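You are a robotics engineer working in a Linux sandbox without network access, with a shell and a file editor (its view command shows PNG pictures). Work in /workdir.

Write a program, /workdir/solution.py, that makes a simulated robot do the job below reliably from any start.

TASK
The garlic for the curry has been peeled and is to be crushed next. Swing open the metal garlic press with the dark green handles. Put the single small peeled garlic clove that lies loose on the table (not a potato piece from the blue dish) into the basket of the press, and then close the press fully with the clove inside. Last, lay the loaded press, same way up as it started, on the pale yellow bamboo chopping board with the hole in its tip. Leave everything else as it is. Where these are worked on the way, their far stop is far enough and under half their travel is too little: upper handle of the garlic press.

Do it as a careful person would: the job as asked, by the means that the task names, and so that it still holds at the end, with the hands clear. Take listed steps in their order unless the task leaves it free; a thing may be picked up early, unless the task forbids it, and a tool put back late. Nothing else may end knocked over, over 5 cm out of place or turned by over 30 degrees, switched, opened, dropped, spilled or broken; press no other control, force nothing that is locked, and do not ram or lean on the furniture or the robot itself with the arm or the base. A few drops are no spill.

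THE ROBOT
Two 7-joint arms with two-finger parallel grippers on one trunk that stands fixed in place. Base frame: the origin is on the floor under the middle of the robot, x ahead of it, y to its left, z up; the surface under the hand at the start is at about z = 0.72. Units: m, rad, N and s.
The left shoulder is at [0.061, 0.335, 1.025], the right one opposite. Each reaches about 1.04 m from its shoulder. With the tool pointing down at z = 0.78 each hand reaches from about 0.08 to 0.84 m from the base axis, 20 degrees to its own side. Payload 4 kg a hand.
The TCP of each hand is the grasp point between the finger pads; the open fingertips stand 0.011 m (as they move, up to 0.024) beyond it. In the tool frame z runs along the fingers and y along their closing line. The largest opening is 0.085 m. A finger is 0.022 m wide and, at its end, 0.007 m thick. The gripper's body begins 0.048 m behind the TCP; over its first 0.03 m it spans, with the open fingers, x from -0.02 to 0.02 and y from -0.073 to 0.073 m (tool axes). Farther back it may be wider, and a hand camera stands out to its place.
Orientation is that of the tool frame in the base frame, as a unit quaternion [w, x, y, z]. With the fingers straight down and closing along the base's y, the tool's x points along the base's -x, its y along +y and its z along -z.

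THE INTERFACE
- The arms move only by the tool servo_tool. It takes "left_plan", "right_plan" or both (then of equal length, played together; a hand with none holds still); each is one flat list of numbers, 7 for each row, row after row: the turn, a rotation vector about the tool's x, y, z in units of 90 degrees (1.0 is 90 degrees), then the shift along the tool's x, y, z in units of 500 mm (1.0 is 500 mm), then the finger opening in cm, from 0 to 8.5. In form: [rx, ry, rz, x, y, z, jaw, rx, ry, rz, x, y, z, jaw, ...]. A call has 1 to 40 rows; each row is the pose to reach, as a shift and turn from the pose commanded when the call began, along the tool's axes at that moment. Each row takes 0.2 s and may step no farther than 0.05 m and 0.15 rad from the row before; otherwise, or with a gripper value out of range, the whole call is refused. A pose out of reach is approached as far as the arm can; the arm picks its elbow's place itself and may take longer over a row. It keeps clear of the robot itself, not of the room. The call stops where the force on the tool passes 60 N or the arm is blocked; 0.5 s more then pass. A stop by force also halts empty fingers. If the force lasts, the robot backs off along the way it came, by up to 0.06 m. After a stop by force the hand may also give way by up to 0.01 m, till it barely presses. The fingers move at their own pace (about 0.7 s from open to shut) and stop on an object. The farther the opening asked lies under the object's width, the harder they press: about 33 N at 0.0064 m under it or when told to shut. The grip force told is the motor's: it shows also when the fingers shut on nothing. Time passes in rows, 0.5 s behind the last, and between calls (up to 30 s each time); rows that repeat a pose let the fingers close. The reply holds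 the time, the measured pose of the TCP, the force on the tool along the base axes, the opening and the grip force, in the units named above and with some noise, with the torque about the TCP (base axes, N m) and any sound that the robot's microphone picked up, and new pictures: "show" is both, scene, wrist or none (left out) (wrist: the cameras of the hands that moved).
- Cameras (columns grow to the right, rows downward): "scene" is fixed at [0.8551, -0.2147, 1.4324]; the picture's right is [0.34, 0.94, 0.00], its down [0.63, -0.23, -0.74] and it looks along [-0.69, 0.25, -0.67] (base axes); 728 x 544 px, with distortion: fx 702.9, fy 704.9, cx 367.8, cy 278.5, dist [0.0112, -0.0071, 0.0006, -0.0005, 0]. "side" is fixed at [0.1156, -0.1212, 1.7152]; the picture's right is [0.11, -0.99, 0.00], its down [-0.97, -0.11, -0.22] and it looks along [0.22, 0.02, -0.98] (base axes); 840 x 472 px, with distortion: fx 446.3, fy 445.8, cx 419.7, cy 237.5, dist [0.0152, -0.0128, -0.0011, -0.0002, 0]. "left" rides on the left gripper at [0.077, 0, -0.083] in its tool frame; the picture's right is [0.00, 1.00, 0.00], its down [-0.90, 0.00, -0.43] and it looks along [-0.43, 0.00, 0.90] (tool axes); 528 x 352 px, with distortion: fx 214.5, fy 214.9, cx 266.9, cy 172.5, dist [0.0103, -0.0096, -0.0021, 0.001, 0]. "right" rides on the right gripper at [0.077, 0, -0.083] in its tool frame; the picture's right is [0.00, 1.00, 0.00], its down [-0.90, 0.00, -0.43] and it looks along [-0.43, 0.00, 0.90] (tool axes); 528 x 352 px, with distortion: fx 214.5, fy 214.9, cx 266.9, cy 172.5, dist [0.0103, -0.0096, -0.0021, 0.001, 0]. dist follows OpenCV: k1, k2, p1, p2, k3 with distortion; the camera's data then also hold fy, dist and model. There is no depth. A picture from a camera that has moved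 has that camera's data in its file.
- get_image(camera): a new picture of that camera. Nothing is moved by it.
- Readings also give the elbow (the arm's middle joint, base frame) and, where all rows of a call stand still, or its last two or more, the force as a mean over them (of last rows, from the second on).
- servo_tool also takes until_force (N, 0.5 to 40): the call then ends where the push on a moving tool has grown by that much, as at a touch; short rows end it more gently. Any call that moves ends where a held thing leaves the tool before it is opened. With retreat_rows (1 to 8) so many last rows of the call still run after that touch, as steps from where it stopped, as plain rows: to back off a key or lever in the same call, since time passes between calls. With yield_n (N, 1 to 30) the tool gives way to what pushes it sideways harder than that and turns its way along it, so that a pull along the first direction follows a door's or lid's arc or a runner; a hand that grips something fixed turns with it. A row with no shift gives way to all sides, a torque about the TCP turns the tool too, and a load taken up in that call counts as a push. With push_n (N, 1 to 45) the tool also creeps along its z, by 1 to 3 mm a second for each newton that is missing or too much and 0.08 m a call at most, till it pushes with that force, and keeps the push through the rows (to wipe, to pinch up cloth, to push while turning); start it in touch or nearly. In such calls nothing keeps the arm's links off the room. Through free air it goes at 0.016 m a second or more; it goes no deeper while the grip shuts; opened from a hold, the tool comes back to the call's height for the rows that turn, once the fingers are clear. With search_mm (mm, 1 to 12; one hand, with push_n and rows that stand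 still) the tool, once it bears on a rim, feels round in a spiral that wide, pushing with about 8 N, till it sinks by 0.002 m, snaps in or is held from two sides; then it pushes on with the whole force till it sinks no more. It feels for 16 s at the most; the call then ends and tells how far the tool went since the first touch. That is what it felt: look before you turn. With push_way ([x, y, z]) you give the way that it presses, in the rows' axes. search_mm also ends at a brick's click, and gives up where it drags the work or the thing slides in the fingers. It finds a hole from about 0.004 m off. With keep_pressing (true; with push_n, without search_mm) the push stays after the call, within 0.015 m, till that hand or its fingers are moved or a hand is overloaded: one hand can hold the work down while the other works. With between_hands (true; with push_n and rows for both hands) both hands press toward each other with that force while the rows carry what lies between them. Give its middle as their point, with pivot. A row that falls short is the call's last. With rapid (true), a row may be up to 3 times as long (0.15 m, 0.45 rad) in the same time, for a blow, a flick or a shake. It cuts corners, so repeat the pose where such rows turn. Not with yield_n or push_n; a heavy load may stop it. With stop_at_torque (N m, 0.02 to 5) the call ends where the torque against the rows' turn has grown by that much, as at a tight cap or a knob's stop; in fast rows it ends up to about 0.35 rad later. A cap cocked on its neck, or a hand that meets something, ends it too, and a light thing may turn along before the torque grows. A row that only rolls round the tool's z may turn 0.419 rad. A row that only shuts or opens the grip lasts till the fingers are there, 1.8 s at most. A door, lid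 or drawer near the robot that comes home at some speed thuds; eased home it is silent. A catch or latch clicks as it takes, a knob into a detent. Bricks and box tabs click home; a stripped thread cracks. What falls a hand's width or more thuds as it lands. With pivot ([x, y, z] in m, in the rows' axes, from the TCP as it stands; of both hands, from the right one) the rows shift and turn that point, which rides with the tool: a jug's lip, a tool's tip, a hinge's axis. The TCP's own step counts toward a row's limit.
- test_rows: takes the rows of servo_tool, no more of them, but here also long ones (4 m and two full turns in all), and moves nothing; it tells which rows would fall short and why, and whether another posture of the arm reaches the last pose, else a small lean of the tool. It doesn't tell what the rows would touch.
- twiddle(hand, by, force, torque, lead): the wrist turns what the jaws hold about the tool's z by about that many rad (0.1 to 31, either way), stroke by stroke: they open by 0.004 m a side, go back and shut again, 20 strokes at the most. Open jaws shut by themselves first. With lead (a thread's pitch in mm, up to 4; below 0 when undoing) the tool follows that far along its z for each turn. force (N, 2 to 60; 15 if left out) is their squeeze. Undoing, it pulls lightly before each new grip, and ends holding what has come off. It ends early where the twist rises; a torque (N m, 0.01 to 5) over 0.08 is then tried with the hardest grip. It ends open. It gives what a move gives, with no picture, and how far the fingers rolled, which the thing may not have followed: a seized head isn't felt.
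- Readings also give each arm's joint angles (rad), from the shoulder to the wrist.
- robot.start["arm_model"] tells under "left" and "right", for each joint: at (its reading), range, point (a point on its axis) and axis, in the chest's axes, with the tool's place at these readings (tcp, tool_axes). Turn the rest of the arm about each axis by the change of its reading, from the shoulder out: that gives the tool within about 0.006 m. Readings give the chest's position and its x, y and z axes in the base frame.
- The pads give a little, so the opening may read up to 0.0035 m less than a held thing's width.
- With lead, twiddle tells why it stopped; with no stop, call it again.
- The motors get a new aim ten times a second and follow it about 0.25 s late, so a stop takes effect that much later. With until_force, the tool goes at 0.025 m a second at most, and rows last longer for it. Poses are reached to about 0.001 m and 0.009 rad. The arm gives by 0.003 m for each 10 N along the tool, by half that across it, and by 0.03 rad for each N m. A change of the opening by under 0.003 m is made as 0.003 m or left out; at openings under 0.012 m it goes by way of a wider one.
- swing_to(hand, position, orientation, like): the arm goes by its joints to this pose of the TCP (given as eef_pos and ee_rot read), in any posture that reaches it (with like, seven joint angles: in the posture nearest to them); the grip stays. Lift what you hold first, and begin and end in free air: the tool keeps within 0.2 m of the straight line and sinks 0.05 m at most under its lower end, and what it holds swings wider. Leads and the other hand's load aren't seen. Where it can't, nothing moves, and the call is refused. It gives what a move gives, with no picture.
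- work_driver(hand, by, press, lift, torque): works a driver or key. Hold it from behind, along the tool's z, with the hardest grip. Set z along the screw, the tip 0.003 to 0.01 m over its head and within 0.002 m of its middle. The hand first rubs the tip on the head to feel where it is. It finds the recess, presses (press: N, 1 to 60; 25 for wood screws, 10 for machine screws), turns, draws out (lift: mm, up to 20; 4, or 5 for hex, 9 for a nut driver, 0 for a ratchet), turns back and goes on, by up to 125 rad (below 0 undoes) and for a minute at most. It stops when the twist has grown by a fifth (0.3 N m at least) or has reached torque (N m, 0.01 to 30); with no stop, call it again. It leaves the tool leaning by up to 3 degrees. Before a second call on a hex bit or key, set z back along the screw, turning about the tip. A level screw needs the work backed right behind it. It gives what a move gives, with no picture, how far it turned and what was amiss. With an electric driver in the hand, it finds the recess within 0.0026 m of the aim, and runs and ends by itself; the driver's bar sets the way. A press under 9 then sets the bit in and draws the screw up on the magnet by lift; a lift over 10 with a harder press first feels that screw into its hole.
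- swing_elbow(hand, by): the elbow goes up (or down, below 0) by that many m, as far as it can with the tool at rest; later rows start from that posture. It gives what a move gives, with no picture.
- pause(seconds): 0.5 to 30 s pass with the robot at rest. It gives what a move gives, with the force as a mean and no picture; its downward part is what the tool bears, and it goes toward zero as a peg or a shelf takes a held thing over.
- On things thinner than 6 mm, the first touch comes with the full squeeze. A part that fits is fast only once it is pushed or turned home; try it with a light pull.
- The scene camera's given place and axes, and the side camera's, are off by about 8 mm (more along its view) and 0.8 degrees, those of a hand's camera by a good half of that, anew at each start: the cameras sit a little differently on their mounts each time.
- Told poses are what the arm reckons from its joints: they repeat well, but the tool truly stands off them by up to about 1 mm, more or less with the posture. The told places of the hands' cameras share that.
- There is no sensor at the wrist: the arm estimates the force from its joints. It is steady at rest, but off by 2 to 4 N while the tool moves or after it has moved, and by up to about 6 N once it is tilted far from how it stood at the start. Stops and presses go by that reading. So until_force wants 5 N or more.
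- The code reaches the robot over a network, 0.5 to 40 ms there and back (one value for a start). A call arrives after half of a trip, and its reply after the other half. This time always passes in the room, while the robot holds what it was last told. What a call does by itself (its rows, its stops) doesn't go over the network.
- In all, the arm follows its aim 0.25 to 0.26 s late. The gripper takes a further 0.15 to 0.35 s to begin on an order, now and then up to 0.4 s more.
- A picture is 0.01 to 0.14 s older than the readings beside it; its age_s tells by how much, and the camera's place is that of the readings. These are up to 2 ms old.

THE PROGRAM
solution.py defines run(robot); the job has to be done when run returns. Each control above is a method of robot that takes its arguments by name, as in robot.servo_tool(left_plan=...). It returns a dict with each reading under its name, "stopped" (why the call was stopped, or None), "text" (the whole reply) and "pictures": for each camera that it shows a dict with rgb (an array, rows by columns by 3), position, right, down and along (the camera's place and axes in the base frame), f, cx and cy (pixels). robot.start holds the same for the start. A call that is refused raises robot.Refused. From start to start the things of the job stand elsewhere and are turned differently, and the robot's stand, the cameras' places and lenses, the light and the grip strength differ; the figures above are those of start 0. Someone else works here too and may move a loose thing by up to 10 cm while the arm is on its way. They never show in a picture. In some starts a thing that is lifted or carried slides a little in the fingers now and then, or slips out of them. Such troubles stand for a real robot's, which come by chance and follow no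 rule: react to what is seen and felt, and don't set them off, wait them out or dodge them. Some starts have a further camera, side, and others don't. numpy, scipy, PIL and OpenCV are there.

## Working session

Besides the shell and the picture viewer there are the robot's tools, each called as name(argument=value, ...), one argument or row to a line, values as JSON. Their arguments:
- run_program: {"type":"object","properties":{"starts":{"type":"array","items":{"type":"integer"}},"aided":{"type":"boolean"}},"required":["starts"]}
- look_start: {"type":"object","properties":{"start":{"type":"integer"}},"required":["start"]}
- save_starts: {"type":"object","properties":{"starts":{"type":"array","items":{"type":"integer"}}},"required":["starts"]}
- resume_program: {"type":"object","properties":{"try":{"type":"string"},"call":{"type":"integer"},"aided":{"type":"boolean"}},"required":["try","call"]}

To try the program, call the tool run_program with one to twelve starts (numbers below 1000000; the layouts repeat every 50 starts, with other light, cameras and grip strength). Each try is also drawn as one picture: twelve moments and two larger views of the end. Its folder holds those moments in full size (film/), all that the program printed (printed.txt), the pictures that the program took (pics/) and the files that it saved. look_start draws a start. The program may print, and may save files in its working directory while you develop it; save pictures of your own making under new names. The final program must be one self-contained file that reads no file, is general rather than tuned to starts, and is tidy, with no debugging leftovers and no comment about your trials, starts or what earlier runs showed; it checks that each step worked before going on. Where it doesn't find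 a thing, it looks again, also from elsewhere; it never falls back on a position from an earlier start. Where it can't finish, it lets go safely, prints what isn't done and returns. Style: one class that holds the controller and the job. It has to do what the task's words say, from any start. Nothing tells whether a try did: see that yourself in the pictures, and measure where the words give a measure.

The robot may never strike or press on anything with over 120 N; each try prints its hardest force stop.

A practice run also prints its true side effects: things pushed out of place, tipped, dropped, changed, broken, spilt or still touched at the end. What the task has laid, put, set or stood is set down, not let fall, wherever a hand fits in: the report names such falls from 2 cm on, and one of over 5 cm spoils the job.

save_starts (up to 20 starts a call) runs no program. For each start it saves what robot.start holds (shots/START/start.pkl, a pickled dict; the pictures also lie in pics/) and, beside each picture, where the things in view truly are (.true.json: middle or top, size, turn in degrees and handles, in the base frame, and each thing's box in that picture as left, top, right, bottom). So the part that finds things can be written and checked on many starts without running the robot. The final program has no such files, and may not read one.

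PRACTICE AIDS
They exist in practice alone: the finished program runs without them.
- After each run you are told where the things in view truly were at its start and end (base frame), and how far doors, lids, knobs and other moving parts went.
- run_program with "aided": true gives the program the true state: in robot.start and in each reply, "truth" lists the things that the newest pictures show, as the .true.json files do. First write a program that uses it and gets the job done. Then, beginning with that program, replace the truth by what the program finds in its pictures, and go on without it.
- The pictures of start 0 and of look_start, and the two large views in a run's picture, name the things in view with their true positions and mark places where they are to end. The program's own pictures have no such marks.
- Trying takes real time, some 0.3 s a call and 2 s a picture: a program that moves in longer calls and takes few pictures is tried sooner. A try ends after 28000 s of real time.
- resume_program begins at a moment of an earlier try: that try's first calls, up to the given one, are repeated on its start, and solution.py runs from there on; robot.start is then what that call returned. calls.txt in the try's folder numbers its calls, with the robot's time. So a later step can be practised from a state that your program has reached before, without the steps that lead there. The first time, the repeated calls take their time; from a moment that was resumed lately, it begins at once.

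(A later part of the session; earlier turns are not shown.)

```bash
cd /workdir && md5sum solution.py && wc -l solution.py && ls runs | tail -15
```

```text
eb5411bb4fdd17e1a1e24c2040a34570  solution.py
1129 solution.py
046_start328
047_start40
048_start11
049_start1000
049_start1101
049_start1204
049_start1305
049_start1406
049_start1508
049_start1609
049_start1710
049_start1812
049_start1913
049_start2014
049_start2116
```

View /workdir/runs/049_start1406/film.png

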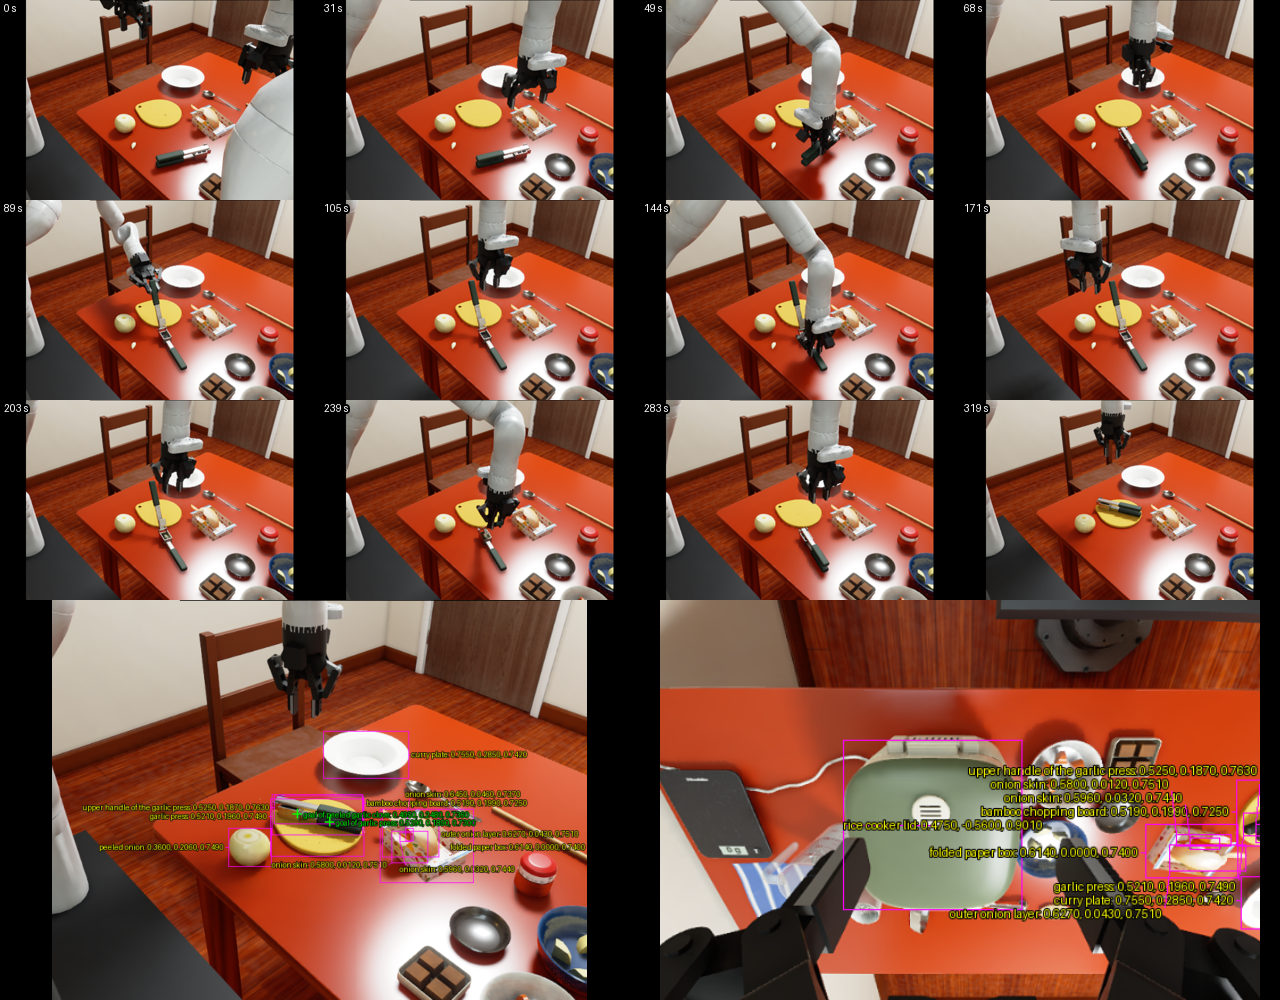

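run_program(
  starts=[2217,2320,2423,2526,2628,2731,2834,2937,3042,3145,3246,3348],
  aided=false,
)

```text
start 2217: the program ran to its end; ended at 265 s after 161 calls; force stops 0; side effects: none; picture: runs/050_start2217/film.png
truly, at the start (base frame, m): upper handle of the garlic press middle [0.371, 0.016, 0.752], turned to -0.0 degrees (shut 0.0, open 125.0); peeled garlic clove middle [0.496, 0.081, 0.725], turned -14.0 degrees; basket of the garlic press top [0.438, 0.03, 0.726], turned -168.0 degrees; garlic press middle [0.381, 0.018, 0.738], turned -168.0 degrees; bamboo chopping board top [0.529, 0.239, 0.73], turned 90.0 degrees; block of curry roux middle [0.411, -0.121, 0.733], turned 90.0 degrees; block of curry roux middle [0.378, -0.121, 0.733], turned 90.0 degrees; block of curry roux middle [0.411, -0.159, 0.733], turned 90.0 degrees; peeled onion middle [0.36, 0.256, 0.749], turned 130.0 degrees; small black dish middle [0.52, -0.135, 0.73], turned 90.0 degrees; block of curry roux middle [0.378, -0.159, 0.733], turned 90.0 degrees; roux tray middle [0.395, -0.14, 0.73], turned 90.0 degrees; onion skin middle [0.58, 0.062, 0.751], turned 86.0 degrees; piece of carrot middle [0.413, -0.246, 0.738], turned 109.0 degrees; bamboo chopping board middle [0.519, 0.249, 0.725], turned 116.0 degrees; piece of carrot middle [0.449, -0.254, 0.737], turned -25.0 degrees
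truly, at the end (base frame, m): upper handle of the garlic press middle [0.526, 0.235, 0.763], turned to -0.0 degrees (shut 0.0, open 125.0); peeled garlic clove middle [-12.499, 79.252, -99.995], turned 62.0 degrees; basket of the garlic press top [0.496, 0.296, 0.736], turned -64.0 degrees; garlic press middle [0.522, 0.244, 0.749], turned -64.0 degrees; bamboo chopping board top [0.529, 0.239, 0.73], turned 90.0 degrees; bamboo chopping board middle [0.519, 0.249, 0.725], turned 116.0 degrees; rice cooker lid middle [0.475, -0.51, 0.901], turned to -0.0 degrees (shut 0.0, open 92.0); peeled onion middle [0.36, 0.256, 0.749], turned 130.0 degrees; carrot peeling middle [0.597, 0.111, 0.743], turned 91.0 degrees; carrot peeling middle [0.59, 0.102, 0.746], turned 94.0 degrees; onion skin middle [0.596, 0.082, 0.744], turned 90.0 degrees; curry plate middle [0.755, 0.335, 0.742], turned 90.0 degrees; onion skin middle [0.58, 0.062, 0.751], turned 86.0 degrees; outer onion layer middle [0.627, 0.093, 0.751], turned 90.0 degrees; onion skin middle [0.645, 0.096, 0.737], turned 90.0 degrees; folded paper box middle [0.614, 0.05, 0.74], turned 79.0 degrees
truly, parts that move: upper handle of the garlic press turns from 0 (shut) to 125 (open) degrees: -0 at the start, -0 to 125 on the way, -0 at the end; rice cooker lid turns from 0 (shut) to 92 (open) degrees: -0 at the start, -0 to -0 on the way, -0 at the end; rice cooker OFF key slides from 0 (shut) to 2 (open) mm: -0 at the start, -0 to -0 on the way, -0 at the end; rice cooker COOK key slides from 0 (shut) to 2 (open) mm: -0 at the start, -0 to -0 on the way, -0 at the end
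The loaded press lies shut on the board.

start 2320: the program ran to its end; ended at 245 s after 161 calls; force stops 0; side effects: none; picture: runs/050_start2320/film.png
truly, at the start (base frame, m): upper handle of the garlic press middle [0.46, -0.108, 0.752], turned to -0.0 degrees (shut 0.0, open 125.0); peeled garlic clove middle [0.416, -0.06, 0.725], turned -131.0 degrees; basket of the garlic press top [0.46, -0.04, 0.726], turned -90.0 degrees; garlic press middle [0.46, -0.098, 0.738], turned -90.0 degrees; bamboo chopping board top [0.528, 0.189, 0.73], turned 90.0 degrees; piece of carrot middle [0.449, -0.304, 0.737], turned -25.0 degrees; piece of carrot middle [0.413, -0.295, 0.738], turned 109.0 degrees; bamboo chopping board middle [0.518, 0.199, 0.725], turned 116.0 degrees; block of curry roux middle [0.412, -0.209, 0.733], turned 90.0 degrees; small black dish middle [0.52, -0.185, 0.73], turned 90.0 degrees; piece of carrot middle [0.453, -0.341, 0.738], turned 112.0 degrees; white dish middle [0.425, -0.325, 0.74], turned 90.0 degrees; block of curry roux middle [0.412, -0.171, 0.733], turned 90.0 degrees; peeled onion middle [0.36, 0.206, 0.749], turned 130.0 degrees; piece of potato middle [0.583, -0.295, 0.735], turned -87.0 degrees; block of curry roux middle [0.379, -0.209, 0.733], turned 90.0 degrees
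truly, at the end (base frame, m): upper handle of the garlic press middle [0.525, 0.186, 0.763], turned to -0.0 degrees (shut 0.0, open 125.0); peeled garlic clove middle [-12.531, 79.195, -99.994], turned -118.0 degrees; basket of the garlic press top [0.494, 0.247, 0.736], turned -64.0 degrees; garlic press middle [0.52, 0.195, 0.749], turned -64.0 degrees; bamboo chopping board top [0.528, 0.189, 0.73], turned 90.0 degrees; bamboo chopping board middle [0.518, 0.199, 0.725], turned 116.0 degrees; rice cooker lid middle [0.475, -0.56, 0.901], turned to -0.0 degrees (shut 0.0, open 92.0); peeled onion middle [0.36, 0.206, 0.749], turned 130.0 degrees; carrot peeling middle [0.597, 0.061, 0.743], turned 91.0 degrees; carrot peeling middle [0.59, 0.052, 0.746], turned 94.0 degrees; onion skin middle [0.596, 0.032, 0.744], turned 90.0 degrees; curry plate middle [0.755, 0.285, 0.742], turned 90.0 degrees; onion skin middle [0.58, 0.013, 0.751], turned 86.0 degrees; outer onion layer middle [0.627, 0.043, 0.751], turned 90.0 degrees; onion skin middle [0.645, 0.047, 0.737], turned 90.0 degrees; folded paper box middle [0.614, 0.0, 0.74], turned 79.0 degrees
truly, parts that move: upper handle of the garlic press turns from 0 (shut) to 125 (open) degrees: -0 at the start, -0 to 125 on the way, -0 at the end; rice cooker lid turns from 0 (shut) to 92 (open) degrees: -0 at the start, -0 to -0 on the way, -0 at the end; rice cooker OFF key slides from 0 (shut) to 2 (open) mm: -0 at the start, -0 to -0 on the way, -0 at the end; rice cooker COOK key slides from 0 (shut) to 2 (open) mm: -0 at the start, -0 to -0 on the way, -0 at the end
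The loaded press lies shut on the board.

start 2423: the program ran to its end; ended at 294 s after 194 calls; force stops 0; side effects: none; picture: runs/050_start2423/film.png
truly, at the start (base frame, m): upper handle of the garlic press middle [0.454, -0.083, 0.752], turned to -0.0 degrees (shut 0.0, open 125.0); peeled garlic clove middle [0.337, 0.292, 0.725], turned 5.0 degrees; basket of the garlic press top [0.388, -0.066, 0.726], turned -14.0 degrees; garlic press middle [0.444, -0.08, 0.738], turned -14.0 degrees; bamboo chopping board top [0.528, 0.189, 0.73], turned 90.0 degrees; peeled onion middle [0.36, 0.206, 0.749], turned 130.0 degrees; block of curry roux middle [0.412, -0.171, 0.733], turned 90.0 degrees; block of curry roux middle [0.412, -0.209, 0.733], turned 90.0 degrees; block of curry roux middle [0.379, -0.171, 0.733], turned 90.0 degrees; block of curry roux middle [0.379, -0.209, 0.733], turned 90.0 degrees; roux tray middle [0.395, -0.19, 0.73], turned 90.0 degrees; piece of carrot middle [0.413, -0.295, 0.738], turned 109.0 degrees; piece of carrot middle [0.449, -0.304, 0.737], turned -25.0 degrees; small black dish middle [0.52, -0.185, 0.73], turned 90.0 degrees; white dish middle [0.425, -0.325, 0.74], turned 90.0 degrees; bamboo chopping board middle [0.518, 0.199, 0.725], turned 116.0 degrees
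truly, at the end (base frame, m): upper handle of the garlic press middle [0.525, 0.187, 0.763], turned to -0.0 degrees (shut 0.0, open 125.0); peeled garlic clove middle [-12.531, 79.195, -99.994], turned -108.0 degrees; basket of the garlic press top [0.495, 0.248, 0.736], turned -64.0 degrees; garlic press middle [0.521, 0.196, 0.749], turned -64.0 degrees; bamboo chopping board top [0.528, 0.189, 0.73], turned 90.0 degrees; bamboo chopping board middle [0.518, 0.199, 0.725], turned 116.0 degrees; rice cooker lid middle [0.475, -0.56, 0.901], turned to -0.0 degrees (shut 0.0, open 92.0); peeled onion middle [0.36, 0.206, 0.749], turned 130.0 degrees; carrot peeling middle [0.597, 0.061, 0.743], turned 91.0 degrees; carrot peeling middle [0.59, 0.052, 0.746], turned 94.0 degrees; onion skin middle [0.596, 0.032, 0.744], turned 90.0 degrees; curry plate middle [0.755, 0.285, 0.742], turned 90.0 degrees; onion skin middle [0.58, 0.013, 0.751], turned 86.0 degrees; outer onion layer middle [0.627, 0.043, 0.751], turned 90.0 degrees; onion skin middle [0.645, 0.047, 0.737], turned 90.0 degrees; folded paper box middle [0.614, 0.0, 0.74], turned 79.0 degrees
truly, parts that move: upper handle of the garlic press turns from 0 (shut) to 125 (open) degrees: -0 at the start, -0 to 125 on the way, -0 at the end; rice cooker lid turns from 0 (shut) to 92 (open) degrees: -0 at the start, -0 to -0 on the way, -0 at the end; rice cooker OFF key slides from 0 (shut) to 2 (open) mm: -0 at the start, -0 to -0 on the way, -0 at the end; rice cooker COOK key slides from 0 (shut) to 2 (open) mm: -0 at the start, -0 to -0 on the way, -0 at the end
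While laying the press on the board: the load has slipped.
The loaded press lies shut on the board.

start 2526: the program ran to its end; ended at 248 s after 159 calls; force stops 0; side effects: none; picture: runs/050_start2526/film.png
truly, at the start (base frame, m): upper handle of the garlic press middle [0.4, -0.066, 0.752], turned to -0.0 degrees (shut 0.0, open 125.0); peeled garlic clove middle [0.399, 0.046, 0.725], turned -131.0 degrees; basket of the garlic press top [0.463, -0.092, 0.726], turned 158.0 degrees; garlic press middle [0.409, -0.07, 0.738], turned 158.0 degrees; bamboo chopping board top [0.528, 0.189, 0.73], turned 90.0 degrees; peeled onion middle [0.36, 0.206, 0.749], turned 130.0 degrees; block of curry roux middle [0.412, -0.209, 0.733], turned 90.0 degrees; block of curry roux middle [0.412, -0.171, 0.733], turned 90.0 degrees; block of curry roux middle [0.379, -0.209, 0.733], turned 90.0 degrees; block of curry roux middle [0.379, -0.171, 0.733], turned 90.0 degrees; piece of carrot middle [0.413, -0.295, 0.738], turned 109.0 degrees; roux tray middle [0.395, -0.19, 0.73], turned 90.0 degrees; piece of carrot middle [0.449, -0.304, 0.737], turned -25.0 degrees; bamboo chopping board middle [0.518, 0.199, 0.725], turned 116.0 degrees; piece of carrot middle [0.393, -0.328, 0.736], turned 90.0 degrees; white dish middle [0.425, -0.325, 0.74], turned 90.0 degrees
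truly, at the end (base frame, m): upper handle of the garlic press middle [0.526, 0.187, 0.763], turned to -0.0 degrees (shut 0.0, open 125.0); peeled garlic clove middle [-12.531, 79.195, -99.994], turned -109.0 degrees; basket of the garlic press top [0.496, 0.248, 0.736], turned -64.0 degrees; garlic press middle [0.521, 0.196, 0.749], turned -64.0 degrees; bamboo chopping board top [0.528, 0.189, 0.73], turned 90.0 degrees; bamboo chopping board middle [0.518, 0.199, 0.725], turned 116.0 degrees; rice cooker lid middle [0.475, -0.56, 0.901], turned to -0.0 degrees (shut 0.0, open 92.0); peeled onion middle [0.36, 0.206, 0.749], turned 130.0 degrees; carrot peeling middle [0.597, 0.061, 0.743], turned 91.0 degrees; carrot peeling middle [0.59, 0.052, 0.746], turned 94.0 degrees; onion skin middle [0.596, 0.032, 0.744], turned 90.0 degrees; curry plate middle [0.755, 0.285, 0.742], turned 90.0 degrees; onion skin middle [0.58, 0.013, 0.751], turned 86.0 degrees; outer onion layer middle [0.627, 0.043, 0.751], turned 90.0 degrees; onion skin middle [0.645, 0.047, 0.737], turned 90.0 degrees; folded paper box middle [0.614, 0.0, 0.74], turned 79.0 degrees
truly, parts that move: upper handle of the garlic press turns from 0 (shut) to 125 (open) degrees: -0 at the start, -0 to 125 on the way, -0 at the end; rice cooker lid turns from 0 (shut) to 92 (open) degrees: -0 at the start, -0 to -0 on the way, -0 at the end; rice cooker OFF key slides from 0 (shut) to 2 (open) mm: -0 at the start, -0 to -0 on the way, -0 at the end; rice cooker COOK key slides from 0 (shut) to 2 (open) mm: -0 at the start, -0 to -0 on the way, -0 at the end; rice cooker WARM key slides from 0 (shut) to 2 (open) mm: -0 at the start, -0 to -0 on the way, -0 at the end
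The loaded press lies shut on the board.

start 2628: the program ran to its end; ended at 280 s after 178 calls; force stops 0; side effects: none; picture: runs/050_start2628/film.png
truly, at the start (base frame, m): upper handle of the garlic press middle [0.44, -0.086, 0.752], turned to -0.0 degrees (shut 0.0, open 125.0); peeled garlic clove middle [0.378, 0.056, 0.725], turned -20.0 degrees; basket of the garlic press top [0.379, -0.055, 0.726], turned -27.0 degrees; garlic press middle [0.431, -0.081, 0.738], turned -27.0 degrees; bamboo chopping board top [0.578, 0.139, 0.73], turned 90.0 degrees; block of curry roux middle [0.462, -0.221, 0.733], turned 90.0 degrees; block of curry roux middle [0.462, -0.259, 0.733], turned 90.0 degrees; block of curry roux middle [0.429, -0.221, 0.733], turned 90.0 degrees; block of curry roux middle [0.429, -0.259, 0.733], turned 90.0 degrees; roux tray middle [0.445, -0.24, 0.73], turned 90.0 degrees; small black dish middle [0.57, -0.235, 0.73], turned 90.0 degrees; piece of carrot middle [0.463, -0.345, 0.738], turned 109.0 degrees; peeled onion middle [0.41, 0.157, 0.749], turned 130.0 degrees; piece of carrot middle [0.499, -0.354, 0.737], turned -25.0 degrees; white dish middle [0.475, -0.375, 0.74], turned 90.0 degrees; piece of carrot middle [0.443, -0.378, 0.736], turned 90.0 degrees
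truly, at the end (base frame, m): upper handle of the garlic press middle [0.576, 0.136, 0.763], turned to -0.0 degrees (shut 0.0, open 125.0); peeled garlic clove middle [-12.48, 79.147, -99.995], turned 64.0 degrees; basket of the garlic press top [0.546, 0.197, 0.736], turned -64.0 degrees; garlic press middle [0.571, 0.146, 0.749], turned -64.0 degrees; bamboo chopping board top [0.578, 0.139, 0.73], turned 90.0 degrees; bamboo chopping board middle [0.569, 0.149, 0.725], turned 116.0 degrees; peeled onion middle [0.41, 0.157, 0.749], turned 130.0 degrees; carrot peeling middle [0.647, 0.011, 0.743], turned 91.0 degrees; carrot peeling middle [0.64, 0.002, 0.746], turned 94.0 degrees; rice cooker lid middle [0.525, -0.61, 0.901], turned to -0.0 degrees (shut 0.0, open 92.0); onion skin middle [0.646, -0.018, 0.744], turned 90.0 degrees; curry plate middle [0.805, 0.235, 0.742], turned 90.0 degrees; onion skin middle [0.63, -0.037, 0.751], turned 86.0 degrees; outer onion layer middle [0.677, -0.007, 0.751], turned 90.0 degrees; onion skin middle [0.695, -0.003, 0.737], turned 90.0 degrees; folded paper box middle [0.664, -0.05, 0.74], turned 79.0 degrees
truly, parts that move: upper handle of the garlic press turns from 0 (shut) to 125 (open) degrees: -0 at the start, -0 to 125 on the way, -0 at the end; rice cooker lid turns from 0 (shut) to 92 (open) degrees: -0 at the start, -0 to -0 on the way, -0 at the end
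While opening the press: the arm stopped (stopped in row 4 (left hand): the held thing left the tool; the commanded pose is now the measured one).
The loaded press lies shut on the board.

start 2731: the program ran to its end; ended at 251 s after 157 calls; force stops 0; side effects: none; picture: runs/050_start2731/film.png
truly, at the start (base frame, m): upper handle of the garlic press middle [0.431, -0.054, 0.752], turned to -0.0 degrees (shut 0.0, open 125.0); peeled garlic clove middle [0.405, 0.088, 0.725], turned 122.0 degrees; basket of the garlic press top [0.367, -0.031, 0.726], turned -20.0 degrees; garlic press middle [0.421, -0.051, 0.738], turned -20.0 degrees; bamboo chopping board top [0.578, 0.189, 0.73], turned 90.0 degrees; peeled onion middle [0.41, 0.207, 0.749], turned 130.0 degrees; bamboo chopping board middle [0.568, 0.199, 0.725], turned 116.0 degrees; carrot peeling middle [0.64, 0.052, 0.746], turned 94.0 degrees; carrot peeling middle [0.647, 0.061, 0.743], turned 91.0 degrees; onion skin middle [0.63, 0.013, 0.751], turned 86.0 degrees; onion skin middle [0.646, 0.032, 0.744], turned 90.0 degrees; block of curry roux middle [0.429, -0.209, 0.733], turned 90.0 degrees; block of curry roux middle [0.429, -0.171, 0.733], turned 90.0 degrees; outer onion layer middle [0.677, 0.043, 0.751], turned 90.0 degrees; block of curry roux middle [0.462, -0.209, 0.733], turned 90.0 degrees; block of curry roux middle [0.462, -0.171, 0.733], turned 90.0 degrees
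truly, at the end (base frame, m): upper handle of the garlic press middle [0.576, 0.187, 0.763], turned to -0.0 degrees (shut 0.0, open 125.0); peeled garlic clove middle [-12.48, 79.197, -99.995], turned 73.0 degrees; basket of the garlic press top [0.546, 0.248, 0.736], turned -64.0 degrees; garlic press middle [0.571, 0.196, 0.749], turned -64.0 degrees; bamboo chopping board top [0.578, 0.189, 0.73], turned 90.0 degrees; bamboo chopping board middle [0.568, 0.199, 0.725], turned 116.0 degrees; peeled onion middle [0.41, 0.207, 0.749], turned 130.0 degrees; rice cooker lid middle [0.525, -0.56, 0.901], turned to -0.0 degrees (shut 0.0, open 92.0); carrot peeling middle [0.647, 0.061, 0.743], turned 91.0 degrees; carrot peeling middle [0.64, 0.052, 0.746], turned 94.0 degrees; onion skin middle [0.646, 0.032, 0.744], turned 90.0 degrees; curry plate middle [0.805, 0.285, 0.742], turned 90.0 degrees; onion skin middle [0.63, 0.013, 0.751], turned 86.0 degrees; outer onion layer middle [0.677, 0.043, 0.751], turned 90.0 degrees; onion skin middle [0.695, 0.047, 0.737], turned 90.0 degrees; folded paper box middle [0.664, 0.0, 0.74], turned 79.0 degrees
truly, parts that move: upper handle of the garlic press turns from 0 (shut) to 125 (open) degrees: -0 at the start, -0 to 125 on the way, -0 at the end; rice cooker lid turns from 0 (shut) to 92 (open) degrees: -0 at the start, -0 to -0 on the way, -0 at the end; rice cooker COOK key slides from 0 (shut) to 2 (open) mm: -0 at the start, -0 to -0 on the way, -0 at the end
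The loaded press lies shut on the board.

start 2834: the program ran to its end; ended at 257 s after 171 calls; force stops 0; side effects: none; picture: runs/050_start2834/film.png
truly, at the start (base frame, m): upper handle of the garlic press middle [0.295, -0.054, 0.752], turned to -0.0 degrees (shut 0.0, open 125.0); peeled garlic clove middle [0.436, -0.038, 0.725], turned 127.0 degrees; basket of the garlic press top [0.299, -0.122, 0.726], turned 93.0 degrees; garlic press middle [0.296, -0.064, 0.738], turned 93.0 degrees; bamboo chopping board top [0.528, 0.189, 0.73], turned 90.0 degrees; rice cooker lid middle [0.475, -0.56, 0.901], turned to -0.0 degrees (shut 0.0, open 92.0); piece of carrot middle [0.449, -0.304, 0.737], turned -25.0 degrees; piece of carrot middle [0.413, -0.295, 0.738], turned 109.0 degrees; piece of carrot middle [0.453, -0.341, 0.738], turned 112.0 degrees; white dish middle [0.425, -0.325, 0.74], turned 90.0 degrees; piece of carrot middle [0.418, -0.356, 0.737], turned 53.0 degrees; piece of carrot middle [0.393, -0.328, 0.736], turned 90.0 degrees; block of curry roux middle [0.412, -0.209, 0.733], turned 90.0 degrees; block of curry roux middle [0.379, -0.209, 0.733], turned 90.0 degrees; piece of potato middle [0.566, -0.337, 0.734], turned -41.0 degrees; piece of potato middle [0.583, -0.295, 0.735], turned -87.0 degrees
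truly, at the end (base frame, m): upper handle of the garlic press middle [0.525, 0.187, 0.763], turned to -0.0 degrees (shut 0.0, open 125.0); peeled garlic clove middle [-12.531, 79.197, -99.995], turned 85.0 degrees; basket of the garlic press top [0.494, 0.248, 0.736], turned -63.0 degrees; garlic press middle [0.52, 0.196, 0.749], turned -63.0 degrees; bamboo chopping board top [0.528, 0.189, 0.73], turned 90.0 degrees; bamboo chopping board middle [0.518, 0.199, 0.725], turned 116.0 degrees; rice cooker lid middle [0.475, -0.56, 0.901], turned to -0.0 degrees (shut 0.0, open 92.0); peeled onion middle [0.36, 0.206, 0.749], turned 130.0 degrees; carrot peeling middle [0.597, 0.061, 0.743], turned 91.0 degrees; carrot peeling middle [0.59, 0.052, 0.746], turned 94.0 degrees; onion skin middle [0.596, 0.032, 0.744], turned 90.0 degrees; curry plate middle [0.755, 0.285, 0.742], turned 90.0 degrees; onion skin middle [0.58, 0.013, 0.751], turned 86.0 degrees; outer onion layer middle [0.627, 0.043, 0.751], turned 90.0 degrees; onion skin middle [0.645, 0.047, 0.737], turned 90.0 degrees; folded paper box middle [0.614, 0.0, 0.74], turned 79.0 degrees
truly, parts that move: upper handle of the garlic press turns from 0 (shut) to 125 (open) degrees: -0 at the start, -0 to 125 on the way, -0 at the end; rice cooker lid turns from 0 (shut) to 92 (open) degrees: -0 at the start, -0 to -0 on the way, -0 at the end; rice cooker OFF key slides from 0 (shut) to 2 (open) mm: -0 at the start, -0 to -0 on the way, -0 at the end
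The loaded press lies shut on the board.

start 2937: the program ran to its end; ended at 238 s after 151 calls; force stops 0; side effects: none; picture: runs/050_start2937/film.png
truly, at the start (base frame, m): upper handle of the garlic press middle [0.36, -0.055, 0.752], turned to -0.0 degrees (shut 0.0, open 125.0); peeled garlic clove middle [0.325, 0.107, 0.725], turned 76.0 degrees; basket of the garlic press top [0.424, -0.031, 0.726], turned -159.0 degrees; garlic press middle [0.37, -0.051, 0.738], turned -159.0 degrees; bamboo chopping board top [0.528, 0.189, 0.73], turned 90.0 degrees; bamboo chopping board middle [0.518, 0.199, 0.725], turned 116.0 degrees; peeled onion middle [0.36, 0.206, 0.749], turned 130.0 degrees; carrot peeling middle [0.597, 0.061, 0.743], turned 91.0 degrees; carrot peeling middle [0.59, 0.052, 0.746], turned 94.0 degrees; onion skin middle [0.58, 0.013, 0.751], turned 86.0 degrees; onion skin middle [0.596, 0.032, 0.744], turned 90.0 degrees; outer onion layer middle [0.627, 0.043, 0.751], turned 90.0 degrees; onion skin middle [0.645, 0.047, 0.737], turned 90.0 degrees; folded paper box middle [0.614, 0.0, 0.74], turned 79.0 degrees; block of curry roux middle [0.412, -0.171, 0.733], turned 90.0 degrees; block of curry roux middle [0.412, -0.209, 0.733], turned 90.0 degrees
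truly, at the end (base frame, m): upper handle of the garlic press middle [0.524, 0.188, 0.763], turned to -0.0 degrees (shut 0.0, open 125.0); peeled garlic clove middle [-12.531, 79.197, -99.995], turned 89.0 degrees; basket of the garlic press top [0.495, 0.249, 0.736], turned -64.0 degrees; garlic press middle [0.52, 0.197, 0.749], turned -64.0 degrees; bamboo chopping board top [0.528, 0.189, 0.73], turned 90.0 degrees; bamboo chopping board middle [0.518, 0.199, 0.725], turned 116.0 degrees; rice cooker lid middle [0.475, -0.56, 0.901], turned to -0.0 degrees (shut 0.0, open 92.0); peeled onion middle [0.36, 0.206, 0.749], turned 130.0 degrees; carrot peeling middle [0.597, 0.061, 0.743], turned 91.0 degrees; carrot peeling middle [0.59, 0.052, 0.746], turned 94.0 degrees; onion skin middle [0.596, 0.032, 0.744], turned 90.0 degrees; curry plate middle [0.755, 0.285, 0.742], turned 90.0 degrees; onion skin middle [0.58, 0.013, 0.751], turned 86.0 degrees; outer onion layer middle [0.627, 0.043, 0.751], turned 90.0 degrees; onion skin middle [0.645, 0.047, 0.737], turned 90.0 degrees; folded paper box middle [0.614, 0.0, 0.74], turned 79.0 degrees
truly, parts that move: upper handle of the garlic press turns from 0 (shut) to 125 (open) degrees: -0 at the start, -0 to 125 on the way, -0 at the end; rice cooker lid turns from 0 (shut) to 92 (open) degrees: -0 at the start, -0 to -0 on the way, -0 at the end; rice cooker OFF key slides from 0 (shut) to 2 (open) mm: -0 at the start, -0 to -0 on the way, -0 at the end; rice cooker COOK key slides from 0 (shut) to 2 (open) mm: -0 at the start, -0 to -0 on the way, -0 at the end; rice cooker WARM key slides from 0 (shut) to 2 (open) mm: -0 at the start, -0 to -0 on the way, -0 at the end
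The loaded press lies shut on the board.

start 3042: the program ran to its end; ended at 285 s after 175 calls; force stops 0; side effects: none; picture: runs/050_start3042/film.png
truly, at the start (base frame, m): upper handle of the garlic press middle [0.386, -0.124, 0.752], turned to -0.0 degrees (shut 0.0, open 125.0); peeled garlic clove middle [0.371, 0.068, 0.725], turned 11.0 degrees; basket of the garlic press top [0.32, -0.109, 0.726], turned -13.0 degrees; garlic press middle [0.377, -0.122, 0.738], turned -13.0 degrees; bamboo chopping board top [0.528, 0.139, 0.73], turned 90.0 degrees; piece of carrot middle [0.413, -0.345, 0.738], turned 109.0 degrees; piece of carrot middle [0.449, -0.354, 0.737], turned -25.0 degrees; bamboo chopping board middle [0.519, 0.149, 0.725], turned 116.0 degrees; white dish middle [0.425, -0.375, 0.74], turned 90.0 degrees; piece of carrot middle [0.453, -0.391, 0.738], turned 112.0 degrees; piece of carrot middle [0.393, -0.378, 0.736], turned 90.0 degrees; rice cooker lid middle [0.475, -0.61, 0.901], turned to -0.0 degrees (shut 0.0, open 92.0); piece of carrot middle [0.418, -0.406, 0.737], turned 53.0 degrees; block of curry roux middle [0.412, -0.259, 0.733], turned 90.0 degrees; peeled onion middle [0.36, 0.156, 0.749], turned 130.0 degrees; block of curry roux middle [0.379, -0.259, 0.733], turned 90.0 degrees
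truly, at the end (base frame, m): upper handle of the garlic press middle [0.526, 0.137, 0.763], turned to -0.0 degrees (shut 0.0, open 125.0); peeled garlic clove middle [-12.53, 79.147, -99.995], turned 52.0 degrees; basket of the garlic press top [0.496, 0.198, 0.736], turned -64.0 degrees; garlic press middle [0.521, 0.146, 0.749], turned -64.0 degrees; bamboo chopping board top [0.528, 0.139, 0.73], turned 90.0 degrees; bamboo chopping board middle [0.519, 0.149, 0.725], turned 116.0 degrees; rice cooker lid middle [0.475, -0.61, 0.901], turned to -0.0 degrees (shut 0.0, open 92.0); peeled onion middle [0.36, 0.156, 0.749], turned 130.0 degrees; carrot peeling middle [0.597, 0.011, 0.743], turned 91.0 degrees; carrot peeling middle [0.59, 0.002, 0.746], turned 94.0 degrees; onion skin middle [0.596, -0.018, 0.744], turned 90.0 degrees; curry plate middle [0.755, 0.235, 0.742], turned 90.0 degrees; onion skin middle [0.58, -0.037, 0.751], turned 86.0 degrees; outer onion layer middle [0.627, -0.007, 0.751], turned 90.0 degrees; onion skin middle [0.645, -0.003, 0.737], turned 90.0 degrees; folded paper box middle [0.614, -0.05, 0.74], turned 79.0 degrees
truly, parts that move: upper handle of the garlic press turns from 0 (shut) to 125 (open) degrees: -0 at the start, -0 to 125 on the way, -0 at the end; rice cooker lid turns from 0 (shut) to 92 (open) degrees: -0 at the start, -0 to -0 on the way, -0 at the end; rice cooker OFF key slides from 0 (shut) to 2 (open) mm: -0 at the start, -0 to -0 on the way, -0 at the end
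While opening the press: the press is not where it was.
The loaded press lies shut on the board.

start 3145: the program ran to its end; ended at 249 s after 157 calls; force stops 0; side effects: none; picture: runs/050_start3145/film.png
truly, at the start (base frame, m): upper handle of the garlic press middle [0.429, -0.112, 0.752], turned to -0.0 degrees (shut 0.0, open 125.0); peeled garlic clove middle [0.433, -0.015, 0.725], turned 124.0 degrees; basket of the garlic press top [0.368, -0.081, 0.726], turned -27.0 degrees; garlic press middle [0.42, -0.108, 0.738], turned -27.0 degrees; bamboo chopping board top [0.579, 0.139, 0.73], turned 90.0 degrees; peeled onion middle [0.41, 0.156, 0.749], turned 130.0 degrees; block of curry roux middle [0.428, -0.221, 0.733], turned 90.0 degrees; block of curry roux middle [0.461, -0.221, 0.733], turned 90.0 degrees; block of curry roux middle [0.428, -0.259, 0.733], turned 90.0 degrees; block of curry roux middle [0.461, -0.259, 0.733], turned 90.0 degrees; roux tray middle [0.445, -0.24, 0.73], turned 90.0 degrees; bamboo chopping board middle [0.569, 0.149, 0.725], turned 116.0 degrees; piece of carrot middle [0.463, -0.346, 0.738], turned 109.0 degrees; piece of carrot middle [0.499, -0.354, 0.737], turned -25.0 degrees; piece of carrot middle [0.443, -0.378, 0.736], turned 90.0 degrees; small black dish middle [0.57, -0.235, 0.73], turned 90.0 degrees
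truly, at the end (base frame, m): upper handle of the garlic press middle [0.575, 0.136, 0.763], turned to -0.0 degrees (shut 0.0, open 125.0); peeled garlic clove middle [-12.45, 79.152, -99.995], turned 76.0 degrees; basket of the garlic press top [0.544, 0.197, 0.736], turned -63.0 degrees; garlic press middle [0.57, 0.145, 0.749], turned -63.0 degrees; bamboo chopping board top [0.579, 0.139, 0.73], turned 90.0 degrees; bamboo chopping board middle [0.569, 0.149, 0.725], turned 116.0 degrees; peeled onion middle [0.41, 0.156, 0.749], turned 130.0 degrees; carrot peeling middle [0.647, 0.011, 0.743], turned 91.0 degrees; carrot peeling middle [0.64, 0.002, 0.746], turned 94.0 degrees; rice cooker lid middle [0.525, -0.61, 0.901], turned to -0.0 degrees (shut 0.0, open 92.0); onion skin middle [0.646, -0.018, 0.744], turned 90.0 degrees; curry plate middle [0.805, 0.235, 0.742], turned 90.0 degrees; onion skin middle [0.63, -0.038, 0.751], turned 86.0 degrees; outer onion layer middle [0.677, -0.007, 0.751], turned 90.0 degrees; onion skin middle [0.695, -0.004, 0.737], turned 90.0 degrees; folded paper box middle [0.664, -0.05, 0.74], turned 79.0 degrees
truly, parts that move: upper handle of the garlic press turns from 0 (shut) to 125 (open) degrees: -0 at the start, -0 to 125 on the way, -0 at the end; rice cooker lid turns from 0 (shut) to 92 (open) degrees: -0 at the start, -0 to -0 on the way, -0 at the end
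The loaded press lies shut on the board.

start 3246: the program ran to its end; ended at 255 s after 164 calls; force stops 0; side effects: none; picture: runs/050_start3246/film.png
truly, at the start (base frame, m): upper handle of the garlic press middle [0.417, 0.045, 0.752], turned to -0.0 degrees (shut 0.0, open 125.0); peeled garlic clove middle [0.437, -0.024, 0.725], turned -111.0 degrees; basket of the garlic press top [0.349, 0.042, 0.726], turned 2.0 degrees; garlic press middle [0.407, 0.044, 0.738], turned 2.0 degrees; bamboo chopping board top [0.579, 0.239, 0.73], turned 90.0 degrees; peeled onion middle [0.41, 0.256, 0.749], turned 130.0 degrees; block of curry roux middle [0.428, -0.159, 0.733], turned 90.0 degrees; block of curry roux middle [0.428, -0.121, 0.733], turned 90.0 degrees; block of curry roux middle [0.461, -0.159, 0.733], turned 90.0 degrees; block of curry roux middle [0.461, -0.121, 0.733], turned 90.0 degrees; roux tray middle [0.445, -0.14, 0.73], turned 90.0 degrees; piece of carrot middle [0.463, -0.246, 0.738], turned 109.0 degrees; piece of carrot middle [0.499, -0.254, 0.737], turned -25.0 degrees; piece of carrot middle [0.443, -0.278, 0.736], turned 90.0 degrees; white dish middle [0.475, -0.275, 0.74], turned 90.0 degrees; piece of carrot middle [0.502, -0.292, 0.738], turned 112.0 degrees
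truly, at the end (base frame, m): upper handle of the garlic press middle [0.576, 0.236, 0.763], turned to -0.0 degrees (shut 0.0, open 125.0); peeled garlic clove middle [-12.45, 79.249, -99.994], turned -82.0 degrees; basket of the garlic press top [0.545, 0.297, 0.737], turned -64.0 degrees; garlic press middle [0.571, 0.245, 0.749], turned -64.0 degrees; bamboo chopping board top [0.579, 0.239, 0.73], turned 90.0 degrees; bamboo chopping board middle [0.569, 0.249, 0.725], turned 116.0 degrees; peeled onion middle [0.41, 0.256, 0.749], turned 130.0 degrees; rice cooker lid middle [0.525, -0.51, 0.901], turned to -0.0 degrees (shut 0.0, open 92.0); carrot peeling middle [0.647, 0.111, 0.743], turned 91.0 degrees; carrot peeling middle [0.64, 0.102, 0.746], turned 94.0 degrees; onion skin middle [0.646, 0.082, 0.744], turned 90.0 degrees; curry plate middle [0.805, 0.335, 0.742], turned 90.0 degrees; onion skin middle [0.63, 0.062, 0.751], turned 86.0 degrees; outer onion layer middle [0.677, 0.093, 0.751], turned 90.0 degrees; onion skin middle [0.695, 0.096, 0.737], turned 90.0 degrees; folded paper box middle [0.664, 0.05, 0.74], turned 79.0 degrees
truly, parts that move: upper handle of the garlic press turns from 0 (shut) to 125 (open) degrees: -0 at the start, -0 to 125 on the way, -0 at the end; rice cooker lid turns from 0 (shut) to 92 (open) degrees: -0 at the start, -0 to -0 on the way, -0 at the end; rice cooker WARM key slides from 0 (shut) to 2 (open) mm: -0 at the start, -0 to -0 on the way, -0 at the end; rice cooker OFF key slides from 0 (shut) to 2 (open) mm: -0 at the start, -0 to -0 on the way, -0 at the end; rice cooker MENU key slides from 0 (shut) to 2 (open) mm: -0 at the start, -0 to -0 on the way, -0 at the end
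The loaded press lies shut on the board.

start 3348: the program ran to its end; ended at 256 s after 160 calls; force stops 0; side effects: none; picture: runs/050_start3348/film.png
truly, at the start (base frame, m): upper handle of the garlic press middle [0.332, -0.064, 0.752], turned to -0.0 degrees (shut 0.0, open 125.0); peeled garlic clove middle [0.297, -0.143, 0.725], turned 165.0 degrees; basket of the garlic press top [0.396, -0.088, 0.726], turned 160.0 degrees; garlic press middle [0.342, -0.068, 0.738], turned 160.0 degrees; bamboo chopping board top [0.478, 0.139, 0.73], turned 90.0 degrees; bamboo chopping board middle [0.469, 0.149, 0.725], turned 116.0 degrees; carrot peeling middle [0.547, 0.011, 0.743], turned 91.0 degrees; carrot peeling middle [0.54, 0.002, 0.746], turned 94.0 degrees; outer onion layer middle [0.577, -0.007, 0.751], turned 90.0 degrees; onion skin middle [0.546, -0.018, 0.744], turned 90.0 degrees; onion skin middle [0.595, -0.004, 0.737], turned 90.0 degrees; onion skin middle [0.53, -0.037, 0.751], turned 86.0 degrees; curry plate middle [0.705, 0.235, 0.742], turned 90.0 degrees; peeled onion middle [0.31, 0.156, 0.749], turned 130.0 degrees; small black dish middle [0.47, -0.235, 0.73], turned 90.0 degrees; folded paper box middle [0.564, -0.05, 0.74], turned 79.0 degrees
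truly, at the end (base frame, m): upper handle of the garlic press middle [0.475, 0.137, 0.763], turned to -0.0 degrees (shut 0.0, open 125.0); peeled garlic clove middle [-12.58, 79.147, -99.995], turned 67.0 degrees; basket of the garlic press top [0.445, 0.198, 0.736], turned -64.0 degrees; garlic press middle [0.47, 0.146, 0.749], turned -64.0 degrees; bamboo chopping board top [0.478, 0.139, 0.73], turned 90.0 degrees; bamboo chopping board middle [0.469, 0.149, 0.725], turned 116.0 degrees; rice cooker lid middle [0.425, -0.61, 0.901], turned to -0.0 degrees (shut 0.0, open 92.0); peeled onion middle [0.31, 0.156, 0.749], turned 130.0 degrees; carrot peeling middle [0.547, 0.011, 0.743], turned 91.0 degrees; carrot peeling middle [0.54, 0.002, 0.746], turned 94.0 degrees; onion skin middle [0.546, -0.018, 0.744], turned 90.0 degrees; curry plate middle [0.705, 0.235, 0.742], turned 90.0 degrees; onion skin middle [0.53, -0.037, 0.751], turned 86.0 degrees; outer onion layer middle [0.577, -0.007, 0.751], turned 90.0 degrees; onion skin middle [0.595, -0.004, 0.737], turned 90.0 degrees; folded paper box middle [0.564, -0.05, 0.74], turned 79.0 degrees
truly, parts that move: upper handle of the garlic press turns from 0 (shut) to 125 (open) degrees: -0 at the start, -0 to 125 on the way, -0 at the end; rice cooker lid turns from 0 (shut) to 92 (open) degrees: -0 at the start, -0 to -0 on the way, -0 at the end; rice cooker COOK key slides from 0 (shut) to 2 (open) mm: -0 at the start, -0 to -0 on the way, -0 at the end; rice cooker OFF key slides from 0 (shut) to 2 (open) mm: -0 at the start, -0 to -0 on the way, -0 at the end; rice cooker WARM key slides from 0 (shut) to 2 (open) mm: -0 at the start, -0 to -0 on the way, -0 at the end
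The loaded press lies shut on the board.
```

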